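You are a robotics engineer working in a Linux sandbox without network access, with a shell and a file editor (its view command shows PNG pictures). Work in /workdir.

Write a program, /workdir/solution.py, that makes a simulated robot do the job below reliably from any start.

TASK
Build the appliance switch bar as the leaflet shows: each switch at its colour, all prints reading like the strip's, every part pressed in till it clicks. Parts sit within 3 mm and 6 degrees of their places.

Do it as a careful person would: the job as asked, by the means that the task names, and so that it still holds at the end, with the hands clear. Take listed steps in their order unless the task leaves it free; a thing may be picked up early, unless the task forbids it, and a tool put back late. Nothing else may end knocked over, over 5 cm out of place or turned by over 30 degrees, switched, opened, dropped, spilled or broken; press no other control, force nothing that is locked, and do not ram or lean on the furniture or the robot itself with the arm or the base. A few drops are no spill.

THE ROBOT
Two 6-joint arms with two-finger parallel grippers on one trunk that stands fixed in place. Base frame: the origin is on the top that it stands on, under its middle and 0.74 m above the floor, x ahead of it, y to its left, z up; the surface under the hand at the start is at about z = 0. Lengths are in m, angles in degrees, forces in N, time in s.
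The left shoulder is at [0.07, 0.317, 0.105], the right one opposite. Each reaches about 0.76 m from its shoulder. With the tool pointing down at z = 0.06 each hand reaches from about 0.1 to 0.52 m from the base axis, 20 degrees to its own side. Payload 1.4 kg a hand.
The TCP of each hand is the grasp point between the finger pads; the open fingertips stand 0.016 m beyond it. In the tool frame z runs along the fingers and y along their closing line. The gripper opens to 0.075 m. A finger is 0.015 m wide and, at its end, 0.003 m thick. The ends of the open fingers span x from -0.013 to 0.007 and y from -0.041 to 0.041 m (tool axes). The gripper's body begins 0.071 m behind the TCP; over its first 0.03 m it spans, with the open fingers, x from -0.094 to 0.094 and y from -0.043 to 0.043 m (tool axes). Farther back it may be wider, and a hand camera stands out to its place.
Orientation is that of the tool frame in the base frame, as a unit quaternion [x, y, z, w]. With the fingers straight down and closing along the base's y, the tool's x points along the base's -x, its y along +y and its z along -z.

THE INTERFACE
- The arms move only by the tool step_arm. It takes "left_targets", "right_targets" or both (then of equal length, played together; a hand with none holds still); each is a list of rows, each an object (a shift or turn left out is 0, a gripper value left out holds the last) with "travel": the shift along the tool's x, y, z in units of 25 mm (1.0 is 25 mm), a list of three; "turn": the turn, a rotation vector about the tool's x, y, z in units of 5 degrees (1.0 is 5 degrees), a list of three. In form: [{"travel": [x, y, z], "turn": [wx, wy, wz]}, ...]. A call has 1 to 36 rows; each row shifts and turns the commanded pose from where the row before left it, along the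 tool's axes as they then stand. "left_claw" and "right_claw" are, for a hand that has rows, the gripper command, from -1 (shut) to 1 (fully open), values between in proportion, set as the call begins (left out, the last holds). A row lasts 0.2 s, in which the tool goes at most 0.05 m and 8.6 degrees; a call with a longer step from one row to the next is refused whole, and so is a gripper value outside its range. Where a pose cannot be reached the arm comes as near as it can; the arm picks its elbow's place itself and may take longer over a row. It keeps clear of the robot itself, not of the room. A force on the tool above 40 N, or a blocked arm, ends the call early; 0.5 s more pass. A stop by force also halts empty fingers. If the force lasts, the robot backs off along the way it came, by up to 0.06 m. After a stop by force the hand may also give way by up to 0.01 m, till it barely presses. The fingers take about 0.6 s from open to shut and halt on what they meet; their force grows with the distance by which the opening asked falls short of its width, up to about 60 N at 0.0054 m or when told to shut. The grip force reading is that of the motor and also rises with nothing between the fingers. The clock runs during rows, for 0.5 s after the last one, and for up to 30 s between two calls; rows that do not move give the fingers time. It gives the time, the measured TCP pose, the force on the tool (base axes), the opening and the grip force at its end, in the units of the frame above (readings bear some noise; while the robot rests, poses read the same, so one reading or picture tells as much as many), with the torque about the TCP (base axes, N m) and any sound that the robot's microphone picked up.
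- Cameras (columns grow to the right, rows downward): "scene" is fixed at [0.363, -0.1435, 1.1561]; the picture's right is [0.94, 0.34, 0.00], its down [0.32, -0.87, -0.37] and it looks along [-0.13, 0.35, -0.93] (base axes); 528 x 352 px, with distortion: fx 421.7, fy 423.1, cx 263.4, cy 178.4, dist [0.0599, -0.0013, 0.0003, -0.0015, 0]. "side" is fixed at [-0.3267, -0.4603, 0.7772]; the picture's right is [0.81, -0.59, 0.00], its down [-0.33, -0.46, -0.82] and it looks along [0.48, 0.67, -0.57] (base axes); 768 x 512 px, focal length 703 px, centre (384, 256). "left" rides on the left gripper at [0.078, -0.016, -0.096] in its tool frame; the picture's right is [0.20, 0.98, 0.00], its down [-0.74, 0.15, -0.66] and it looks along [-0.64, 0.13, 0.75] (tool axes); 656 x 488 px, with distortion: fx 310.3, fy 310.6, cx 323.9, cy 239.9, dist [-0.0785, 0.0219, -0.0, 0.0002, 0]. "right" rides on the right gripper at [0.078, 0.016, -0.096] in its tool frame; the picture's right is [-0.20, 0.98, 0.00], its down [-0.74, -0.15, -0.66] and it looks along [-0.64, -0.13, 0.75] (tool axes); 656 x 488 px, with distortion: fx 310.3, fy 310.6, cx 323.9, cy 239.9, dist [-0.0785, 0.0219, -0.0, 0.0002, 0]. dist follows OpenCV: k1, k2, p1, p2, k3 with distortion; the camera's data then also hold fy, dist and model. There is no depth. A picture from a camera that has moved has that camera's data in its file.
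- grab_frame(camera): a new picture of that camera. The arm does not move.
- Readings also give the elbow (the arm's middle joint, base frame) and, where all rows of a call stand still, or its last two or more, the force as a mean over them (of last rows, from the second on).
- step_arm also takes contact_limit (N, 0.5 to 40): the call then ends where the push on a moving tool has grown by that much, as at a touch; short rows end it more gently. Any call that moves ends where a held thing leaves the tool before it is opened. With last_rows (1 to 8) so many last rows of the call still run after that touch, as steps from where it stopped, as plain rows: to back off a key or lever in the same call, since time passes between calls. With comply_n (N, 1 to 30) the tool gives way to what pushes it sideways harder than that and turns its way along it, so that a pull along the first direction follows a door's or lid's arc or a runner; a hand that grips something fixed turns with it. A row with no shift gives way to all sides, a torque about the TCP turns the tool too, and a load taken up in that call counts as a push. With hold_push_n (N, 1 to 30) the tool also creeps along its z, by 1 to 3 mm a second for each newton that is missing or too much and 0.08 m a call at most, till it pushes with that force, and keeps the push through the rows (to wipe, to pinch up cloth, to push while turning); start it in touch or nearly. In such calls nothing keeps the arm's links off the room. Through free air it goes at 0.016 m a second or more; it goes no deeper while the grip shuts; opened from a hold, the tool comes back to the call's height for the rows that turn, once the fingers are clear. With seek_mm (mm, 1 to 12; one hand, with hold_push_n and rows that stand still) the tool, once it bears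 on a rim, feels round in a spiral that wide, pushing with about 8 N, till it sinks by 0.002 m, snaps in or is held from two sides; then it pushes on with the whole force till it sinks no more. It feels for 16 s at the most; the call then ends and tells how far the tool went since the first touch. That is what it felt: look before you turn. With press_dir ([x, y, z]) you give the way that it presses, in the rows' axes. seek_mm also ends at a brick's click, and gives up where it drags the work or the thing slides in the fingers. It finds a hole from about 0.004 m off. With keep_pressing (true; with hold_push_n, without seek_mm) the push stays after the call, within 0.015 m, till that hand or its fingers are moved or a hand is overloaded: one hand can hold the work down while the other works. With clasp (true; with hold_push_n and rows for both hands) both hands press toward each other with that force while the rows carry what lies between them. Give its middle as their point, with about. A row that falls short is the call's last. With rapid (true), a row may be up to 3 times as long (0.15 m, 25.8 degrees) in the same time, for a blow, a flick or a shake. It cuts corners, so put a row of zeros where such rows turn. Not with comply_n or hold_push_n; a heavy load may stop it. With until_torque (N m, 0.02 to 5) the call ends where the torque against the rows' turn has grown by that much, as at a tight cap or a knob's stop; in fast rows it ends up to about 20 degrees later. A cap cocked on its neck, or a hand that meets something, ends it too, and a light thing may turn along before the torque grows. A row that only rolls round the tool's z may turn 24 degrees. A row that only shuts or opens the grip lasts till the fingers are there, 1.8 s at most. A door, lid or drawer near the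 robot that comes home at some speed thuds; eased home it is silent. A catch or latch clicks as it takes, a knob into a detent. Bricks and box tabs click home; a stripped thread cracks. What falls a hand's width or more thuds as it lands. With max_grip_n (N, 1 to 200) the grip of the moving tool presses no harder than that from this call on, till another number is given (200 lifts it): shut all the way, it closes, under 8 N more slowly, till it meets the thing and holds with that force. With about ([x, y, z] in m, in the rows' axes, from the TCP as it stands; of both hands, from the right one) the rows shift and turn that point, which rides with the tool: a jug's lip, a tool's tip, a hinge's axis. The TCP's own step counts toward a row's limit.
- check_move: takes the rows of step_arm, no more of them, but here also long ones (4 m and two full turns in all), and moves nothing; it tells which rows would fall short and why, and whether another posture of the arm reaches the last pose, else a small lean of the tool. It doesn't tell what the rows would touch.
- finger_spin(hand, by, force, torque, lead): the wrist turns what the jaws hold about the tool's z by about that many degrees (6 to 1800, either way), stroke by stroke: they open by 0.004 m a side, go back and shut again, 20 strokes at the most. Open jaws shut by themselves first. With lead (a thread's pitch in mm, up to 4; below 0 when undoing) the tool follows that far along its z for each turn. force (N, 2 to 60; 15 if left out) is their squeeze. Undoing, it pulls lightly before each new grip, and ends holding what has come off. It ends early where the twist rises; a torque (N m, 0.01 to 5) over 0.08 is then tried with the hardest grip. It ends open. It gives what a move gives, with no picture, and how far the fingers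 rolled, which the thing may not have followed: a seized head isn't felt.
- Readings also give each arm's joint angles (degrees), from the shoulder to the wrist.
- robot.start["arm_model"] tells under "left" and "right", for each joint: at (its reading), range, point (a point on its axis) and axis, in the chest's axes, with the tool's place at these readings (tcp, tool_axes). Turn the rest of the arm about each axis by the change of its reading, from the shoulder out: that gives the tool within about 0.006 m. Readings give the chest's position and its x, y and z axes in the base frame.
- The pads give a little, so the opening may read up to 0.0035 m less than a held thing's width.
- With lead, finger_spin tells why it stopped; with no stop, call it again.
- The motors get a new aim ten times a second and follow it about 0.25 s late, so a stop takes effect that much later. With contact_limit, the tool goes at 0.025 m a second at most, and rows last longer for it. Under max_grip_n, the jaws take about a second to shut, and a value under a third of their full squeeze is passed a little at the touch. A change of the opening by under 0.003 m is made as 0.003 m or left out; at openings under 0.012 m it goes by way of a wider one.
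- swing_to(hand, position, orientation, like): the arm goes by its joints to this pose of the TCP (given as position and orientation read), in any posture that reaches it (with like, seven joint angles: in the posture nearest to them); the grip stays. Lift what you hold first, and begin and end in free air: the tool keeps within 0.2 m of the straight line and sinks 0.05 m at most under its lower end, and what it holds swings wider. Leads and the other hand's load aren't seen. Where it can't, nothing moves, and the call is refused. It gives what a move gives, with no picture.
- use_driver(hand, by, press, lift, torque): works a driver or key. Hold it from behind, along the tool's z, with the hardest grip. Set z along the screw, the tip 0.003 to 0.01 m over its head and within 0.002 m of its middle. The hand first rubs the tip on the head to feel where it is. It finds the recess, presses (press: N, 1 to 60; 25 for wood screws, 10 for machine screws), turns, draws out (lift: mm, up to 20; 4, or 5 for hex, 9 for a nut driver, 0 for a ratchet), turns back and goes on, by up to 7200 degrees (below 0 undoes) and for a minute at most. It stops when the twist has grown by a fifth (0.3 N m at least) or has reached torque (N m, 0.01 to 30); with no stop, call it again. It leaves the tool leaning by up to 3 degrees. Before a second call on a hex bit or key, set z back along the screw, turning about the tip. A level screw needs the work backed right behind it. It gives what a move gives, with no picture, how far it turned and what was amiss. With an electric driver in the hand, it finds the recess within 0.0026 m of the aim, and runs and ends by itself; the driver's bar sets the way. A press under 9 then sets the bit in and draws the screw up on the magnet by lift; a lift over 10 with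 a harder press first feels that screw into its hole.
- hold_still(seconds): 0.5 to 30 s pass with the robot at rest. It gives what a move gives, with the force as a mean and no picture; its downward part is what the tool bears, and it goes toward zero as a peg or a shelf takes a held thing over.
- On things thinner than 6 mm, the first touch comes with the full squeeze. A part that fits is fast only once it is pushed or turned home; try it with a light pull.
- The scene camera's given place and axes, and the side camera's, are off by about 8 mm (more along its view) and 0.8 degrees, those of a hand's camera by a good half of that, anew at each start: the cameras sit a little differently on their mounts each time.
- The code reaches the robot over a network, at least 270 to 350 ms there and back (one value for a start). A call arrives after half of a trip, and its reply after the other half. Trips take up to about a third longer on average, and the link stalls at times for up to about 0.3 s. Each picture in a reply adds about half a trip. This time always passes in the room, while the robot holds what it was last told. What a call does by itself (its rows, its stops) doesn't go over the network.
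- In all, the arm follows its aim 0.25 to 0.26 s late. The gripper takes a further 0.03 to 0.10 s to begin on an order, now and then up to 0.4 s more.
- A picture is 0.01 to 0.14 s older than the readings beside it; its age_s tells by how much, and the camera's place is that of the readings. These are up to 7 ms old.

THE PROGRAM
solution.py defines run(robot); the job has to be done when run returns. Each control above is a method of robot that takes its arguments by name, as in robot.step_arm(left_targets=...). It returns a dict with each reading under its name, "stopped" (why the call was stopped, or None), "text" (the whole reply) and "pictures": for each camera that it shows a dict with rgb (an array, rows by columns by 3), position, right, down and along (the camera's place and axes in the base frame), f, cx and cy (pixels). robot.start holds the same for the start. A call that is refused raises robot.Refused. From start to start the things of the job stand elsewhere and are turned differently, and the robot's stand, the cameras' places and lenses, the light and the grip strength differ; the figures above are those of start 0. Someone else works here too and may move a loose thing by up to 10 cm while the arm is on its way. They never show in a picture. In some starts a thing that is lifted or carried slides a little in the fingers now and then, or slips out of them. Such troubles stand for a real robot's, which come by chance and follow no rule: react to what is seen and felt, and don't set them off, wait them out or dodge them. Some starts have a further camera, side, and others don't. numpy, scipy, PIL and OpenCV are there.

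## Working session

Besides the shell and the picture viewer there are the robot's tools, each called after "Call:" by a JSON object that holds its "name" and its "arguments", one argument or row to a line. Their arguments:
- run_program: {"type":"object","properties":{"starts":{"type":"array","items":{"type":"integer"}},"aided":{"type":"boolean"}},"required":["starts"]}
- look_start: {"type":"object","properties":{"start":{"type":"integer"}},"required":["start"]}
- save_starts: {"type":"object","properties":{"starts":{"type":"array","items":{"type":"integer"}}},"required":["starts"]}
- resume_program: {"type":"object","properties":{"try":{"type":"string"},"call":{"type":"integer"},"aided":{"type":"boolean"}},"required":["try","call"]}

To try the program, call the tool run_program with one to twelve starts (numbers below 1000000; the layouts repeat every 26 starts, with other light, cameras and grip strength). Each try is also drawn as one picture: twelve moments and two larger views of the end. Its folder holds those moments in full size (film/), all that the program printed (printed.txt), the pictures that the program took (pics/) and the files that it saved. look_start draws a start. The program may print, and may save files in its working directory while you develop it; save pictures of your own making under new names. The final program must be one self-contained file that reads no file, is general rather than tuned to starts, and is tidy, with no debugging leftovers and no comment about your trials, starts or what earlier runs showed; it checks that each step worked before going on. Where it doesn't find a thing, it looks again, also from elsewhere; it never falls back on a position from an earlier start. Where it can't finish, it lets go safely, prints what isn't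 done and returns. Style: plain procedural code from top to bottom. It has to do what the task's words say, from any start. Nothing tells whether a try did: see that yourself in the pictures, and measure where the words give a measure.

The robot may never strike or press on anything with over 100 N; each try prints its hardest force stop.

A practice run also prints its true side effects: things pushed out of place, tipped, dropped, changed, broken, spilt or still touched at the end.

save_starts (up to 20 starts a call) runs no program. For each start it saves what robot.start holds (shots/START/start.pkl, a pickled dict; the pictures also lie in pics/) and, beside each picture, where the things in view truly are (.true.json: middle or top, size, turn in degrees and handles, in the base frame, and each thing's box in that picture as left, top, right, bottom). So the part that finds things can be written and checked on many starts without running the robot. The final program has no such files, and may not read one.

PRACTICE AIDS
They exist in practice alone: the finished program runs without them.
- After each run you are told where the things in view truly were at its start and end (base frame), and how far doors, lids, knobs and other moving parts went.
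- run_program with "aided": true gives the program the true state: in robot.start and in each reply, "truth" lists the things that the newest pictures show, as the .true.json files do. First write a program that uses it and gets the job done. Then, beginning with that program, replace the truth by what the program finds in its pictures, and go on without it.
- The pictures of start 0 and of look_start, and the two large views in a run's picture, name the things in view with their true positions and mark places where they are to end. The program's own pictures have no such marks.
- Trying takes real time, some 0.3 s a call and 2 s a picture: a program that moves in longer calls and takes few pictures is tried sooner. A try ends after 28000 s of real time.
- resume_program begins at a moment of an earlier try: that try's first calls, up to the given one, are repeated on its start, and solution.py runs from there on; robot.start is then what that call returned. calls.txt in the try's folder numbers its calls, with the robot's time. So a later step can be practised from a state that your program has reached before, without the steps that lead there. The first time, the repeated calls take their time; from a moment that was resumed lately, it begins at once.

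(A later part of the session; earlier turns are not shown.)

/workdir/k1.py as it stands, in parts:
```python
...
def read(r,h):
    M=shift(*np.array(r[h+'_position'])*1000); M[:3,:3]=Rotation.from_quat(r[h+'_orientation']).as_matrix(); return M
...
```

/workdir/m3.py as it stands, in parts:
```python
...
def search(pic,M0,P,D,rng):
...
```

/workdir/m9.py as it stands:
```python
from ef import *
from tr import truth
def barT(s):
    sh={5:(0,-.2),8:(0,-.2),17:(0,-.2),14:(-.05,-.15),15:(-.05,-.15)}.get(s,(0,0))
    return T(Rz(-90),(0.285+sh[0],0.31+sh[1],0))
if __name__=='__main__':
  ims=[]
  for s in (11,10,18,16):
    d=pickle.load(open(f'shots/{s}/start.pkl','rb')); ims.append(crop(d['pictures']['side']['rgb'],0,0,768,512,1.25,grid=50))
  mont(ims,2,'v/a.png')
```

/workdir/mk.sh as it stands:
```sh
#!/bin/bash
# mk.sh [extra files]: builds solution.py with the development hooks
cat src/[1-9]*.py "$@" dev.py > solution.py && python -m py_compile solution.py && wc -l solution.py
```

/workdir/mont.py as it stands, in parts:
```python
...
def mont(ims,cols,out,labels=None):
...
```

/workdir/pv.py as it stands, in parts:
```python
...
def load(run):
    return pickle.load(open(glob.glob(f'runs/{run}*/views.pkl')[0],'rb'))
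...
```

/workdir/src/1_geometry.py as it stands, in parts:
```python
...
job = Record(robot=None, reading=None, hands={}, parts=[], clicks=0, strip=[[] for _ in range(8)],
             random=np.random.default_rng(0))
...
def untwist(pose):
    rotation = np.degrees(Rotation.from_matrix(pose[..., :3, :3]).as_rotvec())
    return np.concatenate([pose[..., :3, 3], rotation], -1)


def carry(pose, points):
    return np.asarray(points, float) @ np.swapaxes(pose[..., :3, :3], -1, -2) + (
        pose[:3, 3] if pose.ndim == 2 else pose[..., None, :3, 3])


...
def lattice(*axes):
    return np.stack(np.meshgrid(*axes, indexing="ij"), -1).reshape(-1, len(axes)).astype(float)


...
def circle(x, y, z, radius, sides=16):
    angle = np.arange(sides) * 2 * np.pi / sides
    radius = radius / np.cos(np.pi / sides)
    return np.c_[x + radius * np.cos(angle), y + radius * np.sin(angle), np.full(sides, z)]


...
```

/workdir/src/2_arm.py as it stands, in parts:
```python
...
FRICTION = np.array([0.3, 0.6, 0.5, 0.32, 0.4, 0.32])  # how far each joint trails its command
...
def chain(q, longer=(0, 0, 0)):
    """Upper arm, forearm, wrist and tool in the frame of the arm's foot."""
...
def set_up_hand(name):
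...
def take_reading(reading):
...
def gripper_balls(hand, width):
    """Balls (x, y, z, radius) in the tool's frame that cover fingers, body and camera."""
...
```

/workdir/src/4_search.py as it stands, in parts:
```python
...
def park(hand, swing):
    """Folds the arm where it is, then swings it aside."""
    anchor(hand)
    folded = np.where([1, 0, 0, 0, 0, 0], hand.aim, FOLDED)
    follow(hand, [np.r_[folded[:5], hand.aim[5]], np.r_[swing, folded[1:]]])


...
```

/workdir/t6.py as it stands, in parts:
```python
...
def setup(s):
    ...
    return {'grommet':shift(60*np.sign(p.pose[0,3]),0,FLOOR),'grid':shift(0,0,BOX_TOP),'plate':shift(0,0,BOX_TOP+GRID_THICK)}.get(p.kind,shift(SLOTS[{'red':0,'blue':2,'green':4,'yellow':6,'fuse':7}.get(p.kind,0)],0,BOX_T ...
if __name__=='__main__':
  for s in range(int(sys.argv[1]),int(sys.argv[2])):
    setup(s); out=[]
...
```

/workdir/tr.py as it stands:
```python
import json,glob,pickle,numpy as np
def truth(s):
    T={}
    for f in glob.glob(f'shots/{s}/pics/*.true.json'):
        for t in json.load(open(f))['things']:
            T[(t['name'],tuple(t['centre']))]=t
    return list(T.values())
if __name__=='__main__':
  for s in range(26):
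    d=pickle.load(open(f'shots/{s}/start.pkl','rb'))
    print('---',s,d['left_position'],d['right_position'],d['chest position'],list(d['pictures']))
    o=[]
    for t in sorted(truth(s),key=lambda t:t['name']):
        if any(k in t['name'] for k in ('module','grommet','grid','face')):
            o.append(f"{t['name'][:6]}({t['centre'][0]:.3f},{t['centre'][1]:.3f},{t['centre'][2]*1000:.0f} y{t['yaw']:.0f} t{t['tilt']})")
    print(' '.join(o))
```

```bash
cd /workdir; grep -h "out of reach" runs/013_start*/dev.txt | cut -c1-420 | head -6; echo; grep -E "^\[(4[2-9]|[5-7][0-9]) " runs/013_start6/dev.txt | grep -v ' look ' | cut -c1-140 | head -32;  grep -E "^\[(17[4-9]|18[0-9]) " runs/013_start6/dev.txt | cut -c1-190 | uniq -f3 | head -16; grep -h arrive runs/013_start*/dev.txt | cut -d' ' -f4- | cut -c1-170 | awk 'NR%3==0'
```

```text
[145 240s v39]   REPLY step_arm None | ["left hand out of reach, approached as far as the arm can: row 4 (row 4: the arm would meet the robot's body; short by 0.004 m and 0.0 degrees)"] ['left hand out of reach, approached as far as the arm can']
[147 242s v40]   REPLY step_arm None | ["left hand out of reach, approached as far as the arm can: row 1 (row 1: the arm would meet the robot's body; short by 0.005 m and 0.0 degrees)"] ['left hand out of reach, approached as far as the arm can']
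[149 244s v40]   REPLY step_arm None | ['left hand out of reach, approached as far as the arm can: row 10 (row 10: joint 4 at its end (1 is at the shoulder); short by 0.006 m and 0.0 degrees)'] ['left hand out of reach, approached as far as the arm can']
[150 247s v40]   REPLY step_arm None | ['left hand out of reach, approached as far as the arm can: row 1 (row 1: joint 4 at its end (1 is at the shoulder); short by 0.01 m and 0.0 degrees)'] ['left hand out of reach, approached as far as the arm can']
[184 275s v47]   REPLY step_arm None | ["left hand out of reach, approached as far as the arm can: row 14 (row 14: the arm can't take that pose from this posture; short by 0.02 m and 6.0 degrees)"] ['left hand out of reach, approached as far as the arm can']
[189 289s v48]   REPLY step_arm None | ['left hand out of reach, approached as far as the arm can: row 19 (row 19: joint 4 at its end (1 is at the shoulder); short by 0.005 m and 1.0 degrees)'] ['left hand out of reach, approached as far as the arm can']

[42 80s v14] PICK grommet for grommet at [238.6  20.    7.1] left cost 0.0 from [-0.2 -0.   1. ] x [-1.   0.  -0.2]
[44 82s v15]   refit True 0.82 grommet [-1.7 -0.3 -1.6 -0.1  0.1  0. ]
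[45 84s v15]   arrive [-0.6 -2.   0.6] dq [-0.2 -0.2  0.1  0.3 -0.1 -0.1] q [-44.  16. 108.  45.   1.   1.] gap [7.7] [0.6, 0.1, 1.3]
[47 87s v15]   grip [-0.6  0.4 -1.1] w 24.4 of 26 36.7
[49 89s v16]   hold 0.68 0.84 n 49 w 24.4 [ 1.   0.3 -2.   0.5 -2.   0. ]
[49 89s v16] PLACE grommet [60.   0.  21.8] [0. 0. 1.] True False
[51 92s v17]   hold 0.71 0.73 n 49 w 24.4 [ 0.  0. -0.  0.  0.  0.]
[51 92s v17]   line [-3.1, 1.0, 35.7, 0.2, 0.3, -0.2] True
[56 97s v18]   hold 0.88 0.81 n 32 w 24.4 [ 0.  -0.1  0.   0.  -0.1 -0. ]
[56 97s v18]   line [1.1, 1.3, -0.7, -0.1, -0.5, 0.6] True
[58 99s v19]   hold 0.59 0.59 n 29 w 24.4 [ 0.1 -0.1  0.1  0.  -0.1 -0. ]
[58 99s v19]   line [-0.5, 0.7, -2.2, -0.3, 0.1, 0.6] True
[60 100s v20]   hold 0.80 0.80 n 30 w 24.4 [-0.1 -0.  -0.   0.  -0.1 -0. ]
[60 100s v20]   line [-0.0, -0.4, -0.4, -0.7, -0.5, 0.6] True
[61 103s v20]    enter -1.0 reached -1.0 [1.  1.6] [-0.7, 0.6, 2.6]
[62 104s v20]    push 6 f 4.5 moved [-0.4  0.2 -0.5]
[63 105s v20]    push 11 f 10.5 moved [-0.5  0.2 -0.9]
[64 106s v20]    push 16 f 16.7 moved [-0.7  0.4 -1.6]
[65 107s v20]    push 21 f 19.5 moved [-0.7  0.5 -1.8]
[66 108s v20]    push 26 f 23.2 moved [-0.7  0.3 -2.1]
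[67 109s v20]    push 31 f 26.3 moved [-1.1 -2.2 -5.4]
[71 114s v21]   SEATED grommet False 0.76 [ 0.9 -0.2  0.4 -0.2  0.2  0. ]
[71 114s v21] PICK grommet for grommet at [ 394.1 -176.3    7. ] left cost 0.0 from [ 0.2 -0.   1. ] x [-1.   0.   0.2]
[73 121s v22]   refit True 0.92 grommet [-0.1  0.7 -1.   0.   0.1  0. ]
[74 124s v22]   arrive [-0.8  0.9 -0.4] dq [ 0.2  0.1 -0.   0.1  0.1  0.4] q [-72.  28.  94.  57.  12. -88.] gap [7.2] [0.2, 0.0, 1.7]
[77 127s v22]   grip [-0.7 -0.5 -0.6] w 24.4 of 26 36.4
[79 129s v23]   hold 0.93 0.93 n 40 w 24.4 [ 0.8  0.1 -0.4 -0.  -0.2  0. ]
[79 129s v23] PLACE grommet [320. -80.   7.] [0. 0. 1.] False False
[174 261s v45] look left at [ -1.3  -1.2 105.9] q [ 15. -10. 118.  70.   1. -76.] doubt [0.9 0.9 0.9 0.4 0.4 0.3] bias [-0.  0.  0.  0.  0.  0.]
[174 261s v45]   SEATED grid True 0.94 [ 0.   0.2  0.9  0.1  0.1 -0.2]
[174 261s v45] PICK red for red at [ 103.5 -116.2   11.2] left cost 8 from [ 0.7 -0.   0.7] x [-0.7  0.   0.7]
[176 266s v46] look left at [ 108.  -137.7   75.2] q [-78. -37. 142.  74. -34. -92.] placed bias [ 0.9 -0.4 -0.5  0.  -0.2 -0.1]
[176 266s v46]   refit True 0.71 red [ 0.1 -0.4 -2.2  0.2 -0.9 -0.2]
[177 269s v46]   arrive [-2.4  0.5  1.6] dq [ 2.7  1.  -1.2  1.   1.5 -0.3] q [-73. -36. 152.  60. -35. -86.] gap [6.8] [-1.4, -0.3, 0.3]
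[181 274s v46]   grip [-0.4 -0.4 -1.9] w 37.2 of 38 52.7
[183 275s v47] look left at [ 104.6 -125.3   48.2] q [-72. -38. 148.  65. -34. -85.] placed bias [-0.   0.3 -0.2 -0.  -0.1 -0.2]
[183 275s v47]   hold 0.77 0.79 n 164 w 37.2 [ 0.8  0.6 -1.2 -0.2  0.2 -0.1]
[183 275s v47] PLACE red [ 180.  -120.    22.2] [0. 0. 1.] False True
[184 275s v47]   REPLY step_arm None | ["left hand out of reach, approached as far as the arm can: row 14 (row 14: the arm can't take that pose from this posture; short by 0.02 m and 6.0 deg
[186 284s v48] look left at [ 253.8 -213.5  289.1] q [-98. -32. 100.  60. -11.  14.] doubt [1.2 1.1 1.2 0.4 0.4 0.4] bias [-0.  0.  0. -0. -0. -0.]
[186 284s v48]   hold 0.68 0.70 n 164 w 37.2 [0.1 0.1 0.1 0.  0.4 0. ]
[187 287s v48]   down [119.5 -83.8 241.8] [-0.8, 0.0, 0.2]
[188 287s v48]   REPLY step_arm None | ['heard: thud'] ['heard']
[189 289s v48]   REPLY step_arm None | ['left hand out of reach, approached as far as the arm can: row 19 (row 19: joint 4 at its end (1 is at the shoulder); short by 0.005 m and 1.0 degrees
  arrive [ 0.3 -0.5 -1.8] dq [-0.1  0.2  0.2 -0.2  0.  -0.2] q [-42.  18. 106.  48.  -1. -10.] gap [4.8] [0.0, 1.1, 0.2]
  arrive [ -6.3 -13.9  55.8] dq [ -6.2  -8.3 -11.5  25.6   0.5  -7.7] q [-119.  -31.  153.   59.  -41.   93.] gap [16.4] [0.0, 0.2, 1.5]
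  arrive [-1.1  1.6  1.6] dq [ 0.3 -0.  -0.3  0.3  0.   0.1] q [-45.  30.  89.  52.  -0.  -1.] gap [7.5] [-0.1, -0.5, 0.7]
  arrive [ 0.2 -0.3  0.4] dq [-0.2 -0.2  0.1 -0.1 -0.2  0. ] q [-44.  24.  98.  49.   0.   5.] gap [7.2] [-0.4, 0.5, 0.6]
  arrive [-1.6 -0.3  0.6] dq [ 0.1 -0.2  0.2  0.2  0.1  0.3] q [-58.  27.  93.  50.   0.   1.] gap [5.9] [0.4, 0.3, 0.7]
  arrive [-0.1  0.4 -1.7] dq [-0.1  0.6 -0.3  0.2 -0.   0.2] q [ 49. -11. 143.  14.  10.  14.] gap [6.3] [-0.2, -0.4, 0.7]
  arrive [-1.   1.2 -0.8] dq [ 0.3 -0.3  0.5 -0.8  0.1  0.8] q [-65.  23. 119.  43. -43.  83.] gap [6.8] [-1.0, -0.5, 3.5]
  arrive [0.1 0.1 0.8] dq [-0.2  0.1 -0.5  0.7 -0.3 -0. ] q [ 86.  27. 114.  64.  36. -57.] gap [9.5] [-1.9, 0.3, 3.9]
  arrive [-0.6 -2.   0.6] dq [-0.2 -0.2  0.1  0.3 -0.1 -0.1] q [-44.  16. 108.  45.   1.   1.] gap [7.7] [0.6, 0.1, 1.3]
  arrive [-2.1  0.5  0.1] dq [ 0.2 -0.2  0.2  0.  -0.1  0.2] q [-48.  16. 108.  45.  -1. -13.] gap [5.9] [-0.3, 0.0, 0.7]
  arrive [-0.1 -1.7 -0.4] dq [ 0.2 -0.2  0.5 -0.2  0.1  0.2] q [ 31.  34.  84.  62.  -0. -60.] gap [8.6] [-0.5, 0.1, 1.6]
```

```bash
cd /workdir; cat > x3.py <<'EOF'
def run(robot):
    job.robot, job.reading = robot._r, robot.start
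    for name in ("left", "right"): set_up_hand(name)
    take_reading(robot.start)
    for hand in job.hands.values(): park(hand, 0)
    out = []; rng = np.random.default_rng(1)
    for n in range(700):
        hand = job.hands['left' if n % 5 else 'right']
        while True:
            q = rng.uniform((-138, -50, 60, 0, -50, -114), (138, 60, 171, 86, 50, 114))
            if n % 3: q[0] = -hand.side * rng.uniform(45, 138)
            T = hand.foot @ chain(q)[3]
            if 8 < T[2, 3] < 150 and T[2, 2] < -0.55: break
        q0 = hand.aim + hand.lean * FRICTION
        mid = np.r_[q[0], q0[1:5], q[5]] if n % 2 else (q0 + q) / 2
        Q = np.r_[np.linspace(q0, mid, 11), np.linspace(mid, q, 27)[1:]]
        P = hand.foot @ chain(Q)[3]; rows = untwist(inv(P[:-1]) @ P[1:])
        try:
            r = robot._r.check_move(**{hand.name + '_targets': [{"travel": (row[:3] / 25).tolist(), "turn": (row[3:] / 5).tolist()} for row in rows]})
            out.append((hand.name, Q, r['text']))
        except robot.Refused as e: out.append((hand.name, Q, 'REFUSED ' + str(e)))
    _pk.dump(out, open('scan.pkl', 'wb'))
EOF
./mk.sh x3.py
```

```text
1415 solution.py
```

Call:
{"name": "run_program", "arguments": {
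  "starts": [12]
}}

```text
start 12: the program ran to its end; ended at 251 s after 704 calls; force stops 0; side effects: none; picture: runs/014_start12/film.png
truly, at the start (base frame, m): cable grommet middle [0.201, 0.227, 0.008], turned 150.0 degrees; cable grommet middle [0.272, -0.008, 0.008], turned -129.0 degrees; grid frame middle [0.42, 0.465, 0.017], turned -90.0 degrees; red oven switch module middle [0.209, 0.04, 0.012], turned 20.0 degrees; blue fridge switch module middle [0.153, 0.629, 0.012], turned -72.0 degrees; green washer switch module middle [0.318, 0.545, 0.012], turned 60.0 degrees; yellow hood switch module middle [0.228, 0.634, 0.012], turned -3.0 degrees; fuse module middle [0.179, 0.378, 0.012], turned -17.0 degrees; fuse module middle [0.345, 0.693, 0.012], turned -73.0 degrees; fuse module middle [0.323, -0.07, 0.012], turned -96.0 degrees; fuse module middle [0.1, 0.7, 0.012], turned 47.0 degrees; clip-on face plate middle [0.42, 0.155, 0.017], turned -90.0 degrees; red tap valve middle [0.415, -0.25, 0.035], turned -90.0 degrees; cross handle middle [0.33, -0.265, 0.007], turned -100.0 degrees; blue tap valve middle [0.415, -0.18, 0.035], turned -90.0 degrees; spout bush middle [0.33, -0.175, 0.011], turned -90.0 degrees
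truly, at the end (base frame, m): cable grommet middle [0.201, 0.227, 0.008], turned 150.0 degrees; cable grommet middle [0.272, -0.008, 0.008], turned -129.0 degrees; grid frame middle [0.42, 0.465, 0.017], turned -90.0 degrees; red oven switch module middle [0.209, 0.04, 0.012], turned 20.0 degrees; blue fridge switch module middle [0.153, 0.629, 0.012], turned -72.0 degrees; green washer switch module middle [0.318, 0.545, 0.012], turned 60.0 degrees; yellow hood switch module middle [0.228, 0.634, 0.012], turned -3.0 degrees; fuse module middle [0.179, 0.378, 0.012], turned -17.0 degrees; fuse module middle [0.345, 0.693, 0.012], turned -73.0 degrees; fuse module middle [0.323, -0.07, 0.012], turned -96.0 degrees; fuse module middle [0.1, 0.7, 0.012], turned 47.0 degrees; clip-on face plate middle [0.42, 0.155, 0.017], turned -90.0 degrees; pillar base ring middle [0.245, -0.275, 0.004], turned -90.0 degrees; cross handle middle [0.33, -0.265, 0.007], turned -100.0 degrees; blue index button middle [0.245, -0.2, 0.008], turned -90.0 degrees; spout bush middle [0.33, -0.175, 0.011], turned -90.0 degrees
```

```bash
cd /workdir; cat > t9.py <<'EOF'
exec(open("t6.py").read().split("if __name__=='__main__':\n  for s")[0])
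import re,collections
O=pickle.load(open('runs/014_start12/scan.pkl','rb'))
print(collections.Counter(re.sub(r'[-\d.]+','N',o[2])[:150] for o in O).most_common(8))
print([o[2] for o in O if 'body' in o[2]][:2])
EOF
OMP_NUM_THREADS=1 python t9.py | cut -c1-2500
```

```text
[('every row is in reach', 358), ("left hand would fall short: row N, N, N, N, N, N, N, N, N, N (row N: the arm would meet the robot's body; short by N m and N degrees; no clear posture", 21), ('left hand would fall short: row N, N, N, N, N, N, N, N, N, N, N, N, N, N, N, N, N, N, N, N, N, N, N, N, N, N, N, N (row N: the arm would meet the robo', 19), ("left hand would fall short: row N, N, N, N, N, N, N, N, N, N, N, N, N, N, N, N, N, N, N, N, N, N, N, N, N, N, N (row N: the arm would meet the robot's", 18), ("left hand would fall short: row N, N, N, N, N, N (row N: the arm would meet the robot's body; short by N m and N degrees; no clear posture reaches the", 14), ("left hand would fall short: row N, N, N, N (row N: the arm would meet the robot's body; short by N m and N degrees; no clear posture reaches the last ", 12), ("left hand would fall short: row N, N, N, N, N, N, N, N, N (row N: the arm would meet the robot's body; short by N m and N degrees; no clear posture re", 11), ("left hand would fall short: row N, N, N, N, N, N, N, N (row N: the arm would meet the robot's body; short by N m and N degrees; no clear posture reach", 11)]
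["left hand would fall short: row 9, 10, 11, 12, 13, 14, 15, 16 (row 9: the arm would meet the robot's body; short by 0.01 m and 1.0 degrees; another posture of the arm reaches the last pose)", "left hand would fall short: row 19, 20, 21, 22, 23, 24, 25, 26, 27, 28, 29, 30, 31, 32, 33, 34, 35, 36 (row 19: the arm would meet the robot's body; short by 0.01 m and 1.0 degrees; another posture of the arm reaches the last pose)"]
```

```bash
cd /workdir; cat > t9.py <<'EOF'
exec(open("t6.py").read().split("if __name__=='__main__':\n  for s")[0])
import re,collections
O=pickle.load(open('runs/014_start12/scan.pkl','rb')); setup(12)
print(collections.Counter(re.sub(r'[\d.]+','N',(re.findall(r'\(row \d+: ([^;]*)',o[2]) or [o[2]])[0]) for o in O))
good=[];bad=[]
for name,Q,t in O:
    m=re.search(r'\(row (\d+): ([^;]*)',t); n=int(m[1]) if m else 37
    good+=[(name,q) for q in Q[1:n]]
    if m and 'body' in m[2]: bad.append((name,Q[n]))
def feats(S):
    names=np.array([s[0] for s in S]); q=np.array([s[1] for s in S])
    foot=np.array([job.hands[n].foot for n in names]); L=[foot@l for l in chain(q)]
    return q,L,foot
qg,Lg,fg=feats(good); qb,Lb,fb=feats(bad); print(len(qg),len(qb))
# greedy cover: a point on a link against a vertical axis (mast, own foot) or own upper arm
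cands=[]
for li,pts in ((3,lattice(np.arange(-100,101,10),np.arange(-60,61,15),np.arange(-190,21,10))),(2,lattice(np.arange(-80,41,20),[0],np.arange(-20,100,20))),(1,lattice([-60,-30,0],[0],np.arange(0,260,40))),(0,lattice([0],[0],[200,264]))):
    for kind in ('mast','foot','upper'):
        def d(L,f):
            P=carry(L[li],pts)
            if kind=='mast': return norm(P[...,:2],axis=2)
            if kind=='foot':
                P=carry(inv(f),P); P[...,2]-=np.clip(P[...,2],-105,0); return norm(P,axis=2)
            P=carry(inv(L[0]),P); P[...,2]-=np.clip(P[...,2],0,264); return norm(P,axis=2)
        if kind=='upper' and li<2: continue
        dg=np.concatenate([d([l[k:k+2000] for l in Lg],fg[k:k+2000]).astype(np.float32) for k in range(0,len(qg),2000)]).min(0); db=d(Lb,fb)
        for j in range(len(pts)): cands.append((li,kind,pts[j],dg[j],db[:,j]<dg[j]))
left=np.ones(len(qb),bool)
for _ in range(12):
    c=max(cands,key=lambda c:(c[4]&left).sum()); n=(c[4]&left).sum()
    if n==0: break
    print(c[:3],'%.0f'%c[3],n); left&=~c[4]
print(left.sum()); print(qb[left][:12].round())
pickle.dump((good,bad),open('scan2.pkl','wb'))
EOF
OMP_NUM_THREADS=1 python t9.py | cut -c1-400
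```

```text
Counter({'every row is in reach': 358, "the arm would meet the robot's body": 338, 'the arm would meet the other arm': 4})
20032 338
(3, 'foot', array([-70.,   0., -60.])) 123 12
(3, 'foot', array([  0.,  30., -60.])) 92 8
(3, 'upper', array([-30., -60., -50.])) 52 7
(3, 'upper', array([  70.,    0., -110.])) 51 7
(3, 'foot', array([ 30., -45., -10.])) 45 6
(3, 'mast', array([-70., -30., -90.])) 19 5
(3, 'mast', array([-20.,  15., -80.])) 41 5
(3, 'mast', array([-40., -45., -80.])) 18 4
(3, 'mast', array([10., 30.,  0.])) 15 4
(3, 'mast', array([  20.,  -15., -130.])) 15 4
(3, 'foot', array([-100.,  -45.,  -80.])) 92 4
(3, 'foot', array([10., 45., 10.])) 55 4
268
[[-111.  -16.  100.   80.   -0.  -49.]
 [ -82.  -21.  131.   38.   22.  -67.]
 [ -52.    4.  135.   68.   -9.   -8.]
 [-113.  -16.  100.   80.   -0.   82.]
 [-117.  -16.  100.   80.   -0.  -46.]
 [-109.  -16.  100.   80.   -0.  -41.]
 [ -85.  -33.  138.   55.  -27.    4.]
 [ -95.  -20.  119.   62.   13.  -32.]
 [ 119.  -16.  100.   80.    0.  -87.]
 [ -64.  -23.  154.   12.   33.  -42.]
 [ -37.   -6.  134.   72.   -2.    7.]
 [ 133.  -10.  141.   64.   29.  -33.]]
```

```bash
cd /workdir; cat > t10.py <<'EOF'
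exec(open("t6.py").read().split("if __name__=='__main__':\n  for s")[0])
setup(12); good,bad=pickle.load(open('scan2.pkl','rb'))
def feats(S):
    names=np.array([s[0] for s in S]); q=np.array([s[1] for s in S])
    foot=np.array([job.hands[n].foot for n in names]); L=[foot@l for l in chain(q)]
    return q,L,foot
qg,Lg,fg=feats(good); qb,Lb,fb=feats(bad)
ims=[]
for li,pt in ((3,(0,0,0)),(3,(-44,0,-166)),(2,(0,0,0))):
  for ax in ((1,0),):
    im=np.full((560,640,3),255,np.uint8)
    for L,c,r in ((Lg,(180,220,180),1),(Lb,(0,0,255),2)):
        P=carry(L[li],[pt])[:,0]
        for p in P: cv2.circle(im,(int(320-p[1]*0.4),int(330-p[0]*0.6)),r,c,-1)
    for y in (-300,0,300): cv2.circle(im,(int(320-y*.4),int(330-(60 if y else 0)*.6)),4,(255,0,0),-1)
    ims.append(im)
mont(ims,3,'v/a.png')
EOF
OMP_NUM_THREADS=1 python t10.py
```

```text
(no output)
```

View /workdir/v/a.png

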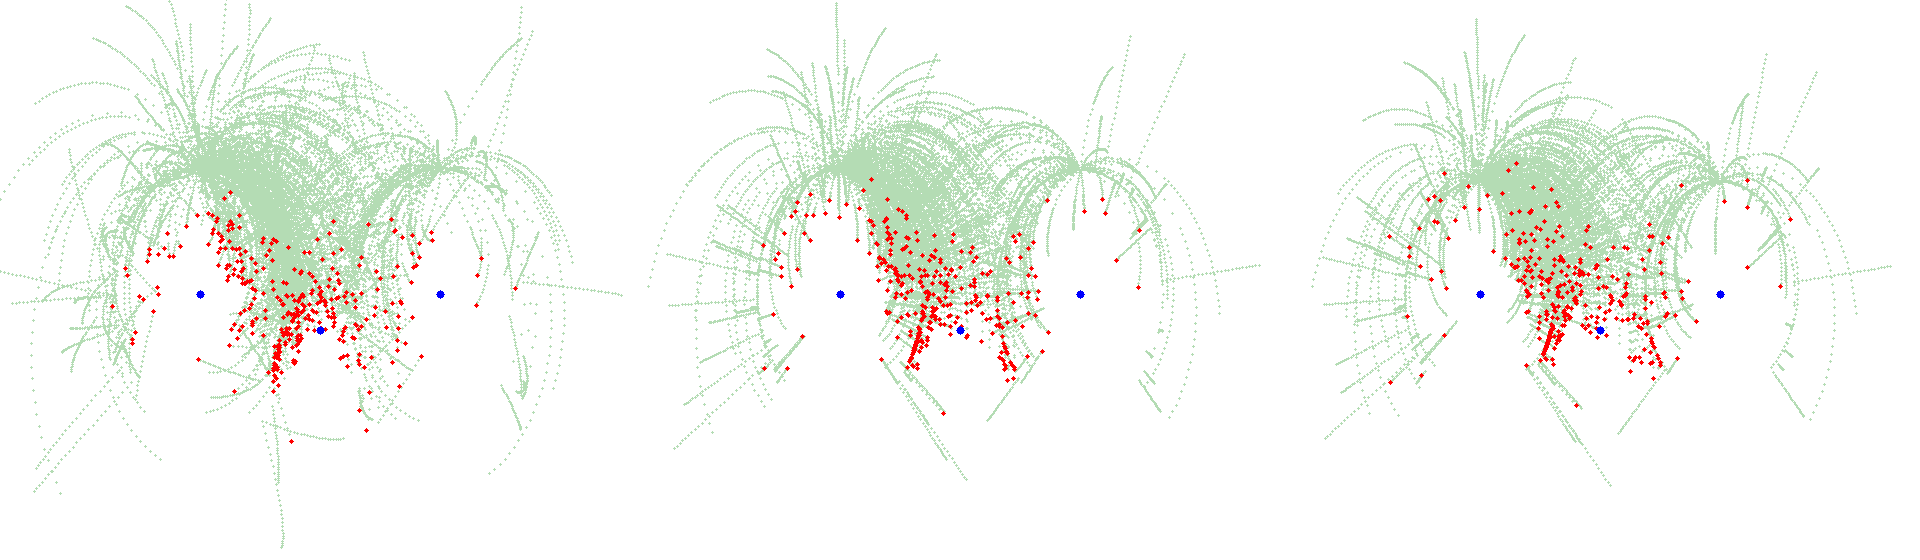

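```bash
cd /workdir; cat > t10.py <<'EOF'
exec(open("t6.py").read().split("if __name__=='__main__':\n  for s")[0])
setup(12); good,bad=pickle.load(open('scan2.pkl','rb'))
good=[g for g in good if g[0]=='left']; bad=[g for g in bad if g[0]=='left']; h=job.hands['left']
def feats(S):
    q=np.array([s[1] for s in S]); L=[h.foot@l for l in chain(q)]; B=gripper_balls(h,75); P=carry(L[3],B[:,:3])
    A=np.concatenate([carry(L[2],[(0,0,0),(-50,0,35),(-68,0,74)]),carry(L[1],[(-60,0,z) for z in (40,110,180)])],1)
    mast=(norm(P[...,:2],axis=2)-B[:,3]); ma=norm(A[...,:2],axis=2).min(1)-44
    of,oa=carry(inv(h.foot),P),carry(inv(L[0]),P)
    tf=np.maximum(norm(of[...,:2],axis=2)-46,of[...,2]+20)-B[:,3]; oa[...,2]-=np.clip(oa[...,2],0,264)
    ta=np.maximum(norm(oa[...,::2],axis=2)-35,np.abs(oa[...,1])-42)-B[:,3]
    return np.c_[mast.min(1),ma,tf.min(1),ta.min(1),P[np.arange(len(q)),mast.argmin(1),2],B[mast.argmin(1),:3],B[np.minimum(tf,ta).argmin(1),:3],q]
G,Bd=feats(good),feats(bad); np.set_printoptions(precision=0)
for k,n in enumerate(('mast-hand','mast-arm','foot','upper')): print(n,'good',np.percentile(G[:,k],[0,.1,.5,1,3]),'bad',np.percentile(Bd[:,k],[0,10,25,50,75,90]))
m=np.minimum(Bd[:,0],Bd[:,1]); own=np.minimum(Bd[:,2],Bd[:,3])
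print('near mast only',np.percentile(m[own>40],[0,10,25,50,75,90,97,100]),(own>40).sum())
print('own only',np.percentile(own[m>80],[0,10,25,50,75,90,97,100]),(m>80).sum())
print(Bd[(m>55)&(own>8)][:22]); print('good but close'); print(G[np.argsort(np.minimum(G[:,2],G[:,3]))[:60:12]])
EOF
OMP_NUM_THREADS=1 python t10.py
```

```text
mast-hand good [-33. -17.  -5.   2.  16.] bad [-30.  -4.  10.  41. 121. 211.]
mast-arm good [-42. -35. -21. -11.   9.] bad [-41. -15.   9.  52. 127. 225.]
foot good [ 0. 14. 23. 27. 41.] bad [ -4.  17.  33. 122. 143. 195.]
upper good [-27. -17.  -7.  -2.  11.] bad [-25. -11.   3.  82. 134. 170.]
near mast only [-41. -24. -10.   5.  27.  41.  63. 311.] 166
own only [-25. -17. -11.  -5.   6.  17.  38. 125.] 79
[[ 378.  289.   37.   23.   98.    9.   62.  -60.    9.   62.  -60.  133.  -10.  141.   64.   29.  -33.]
 [  80.   77.   44.   30.   95.  -73.  -52.  -60.   82.  -16. -102.  -78.   -5.  133.   72.   20.  -31.]
 [ 354.  311.   31.   21.  118.  -79.  -35.  -84.  -58.  -51.  -46.   24.   -3.  139.   75.  -16.   98.]
 [  65.   64.  138.  141.  302.  -79.  -35.  -84.    8.   54.  -34. -122.  -16.  100.   80.   -0.  -76.]
 [ 165.  143.   30.   14.  161.  -79.   35.  -84.  -48.  -48.  -34.  -66.  -32.  137.   80.   -8.   98.]
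 [  98.   95.  155.  125.  350.  -44.    0. -180.   82.  -16. -102. -128.    8.   87.   68.   20.    5.]
 [  74.  124.   32.   14.  199.   82.  -16. -102.  -58.   51.  -46.  -71.  -28.  138.   79.   15. -100.]
 [ 374.  182.   34.   15.  197.  -44.    0. -180.   -2.  -35.  -84.   69.  -38.  154.   55.  -29.   84.]
 [  63.   67.  146.   69.  267.  -79.   35.  -84.   82.  -16. -102. -122.  -11.  102.   79.    5.   -6.]
 [ 399.  358.   54.   37.   90.  -58.   51.  -46.    8.   43.    2.  123.    7.  128.   78.   12.  -59.]
 [ 117.  100.   17.    9.  196.  -79.  -35.  -84.   82.  -16. -102.  -78.  -39.  143.   43.  -20.   -9.]
 [ 188.  218.   21.   12.  135.  -79.  -35.  -84.    9.  -62.  -60.  -43.  -14.  140.   70.   12.   77.]
 [ 371.  356.   27.   26.   48.    8.   40.   16.    8.   54.  -34.   67.    1.  132.   76.   -1.  -63.]
 [  63.   68.  135.   72.  271.  -32.   57.  -60.   82.  -16. -102. -123.  -16.  100.   80.   -0.   24.]
 [ 410.  311.   59.   47.   78.  -79.  -35.  -84.  -79.  -35.  -84.   54.   -8.  148.   51.  -43.  105.]
 [  74.  186.   60.   43.   35.    8.  -40.   16.   -2.   35.  -84.  -53.  -19.  157.   39.   39.  -88.]
 [ 121.   97.   27.   16.  137.    9.  -62.  -60.    9.   62.  -60.  -81.  -37.  140.   65.   -7.  -54.]
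 [  97.  170.   33.   11.   79.   -5.  -39.   16.   -2.   35.  -84.  -58.  -42.  155.   49.   37.  -39.]
 [  61.   71.  149.   72.  265.  -73.   52.  -60.   82.  -16. -102. -124.  -15.  103.   75.   -1.    5.]
 [ 402.  296.   63.   38.  124.    9.  -62.  -60.  -25.  -55.  -46.   70.  -12.  143.   61.  -38.   67.]
 [ 306.  205.   32.    9.  170.    9.   62.  -60.  -24.   41.   -7.   40.  -35.  136.   82.   13.  -86.]
 [ 378.  157.   51.   38.  204.  -44.    0. -180.   82.  -16. -102.   84.  -45.  157.   39.   -8.  -56.]]
good but close
[[ 134.   72.   18.  -27.  250.  -44.    0. -180.   82.  -16. -102.  -91.  -31.  139.   75.  -28.   11.]
 [ 143.   79.    5.  -20.  156.  -79.   35.  -84.   82.  -16. -102. -105.  -33.  145.   74.  -32.   13.]
 [ 208.  250.   41.  -14.  179.  -73.  -52.  -60.   82.  -16. -102.  -27.  -25.  131.   82.   18.   29.]
 [  97.  102.   36.  -12.  114.  -73.  -52.  -60.   82.  -16. -102.  -74.  -24.  142.   57.   10.  -12.]
 [  94.   91.   30.  -10.  107.  -73.  -52.  -60.   82.  -16. -102.  -77.  -24.  144.   56.   11.  -13.]]
```

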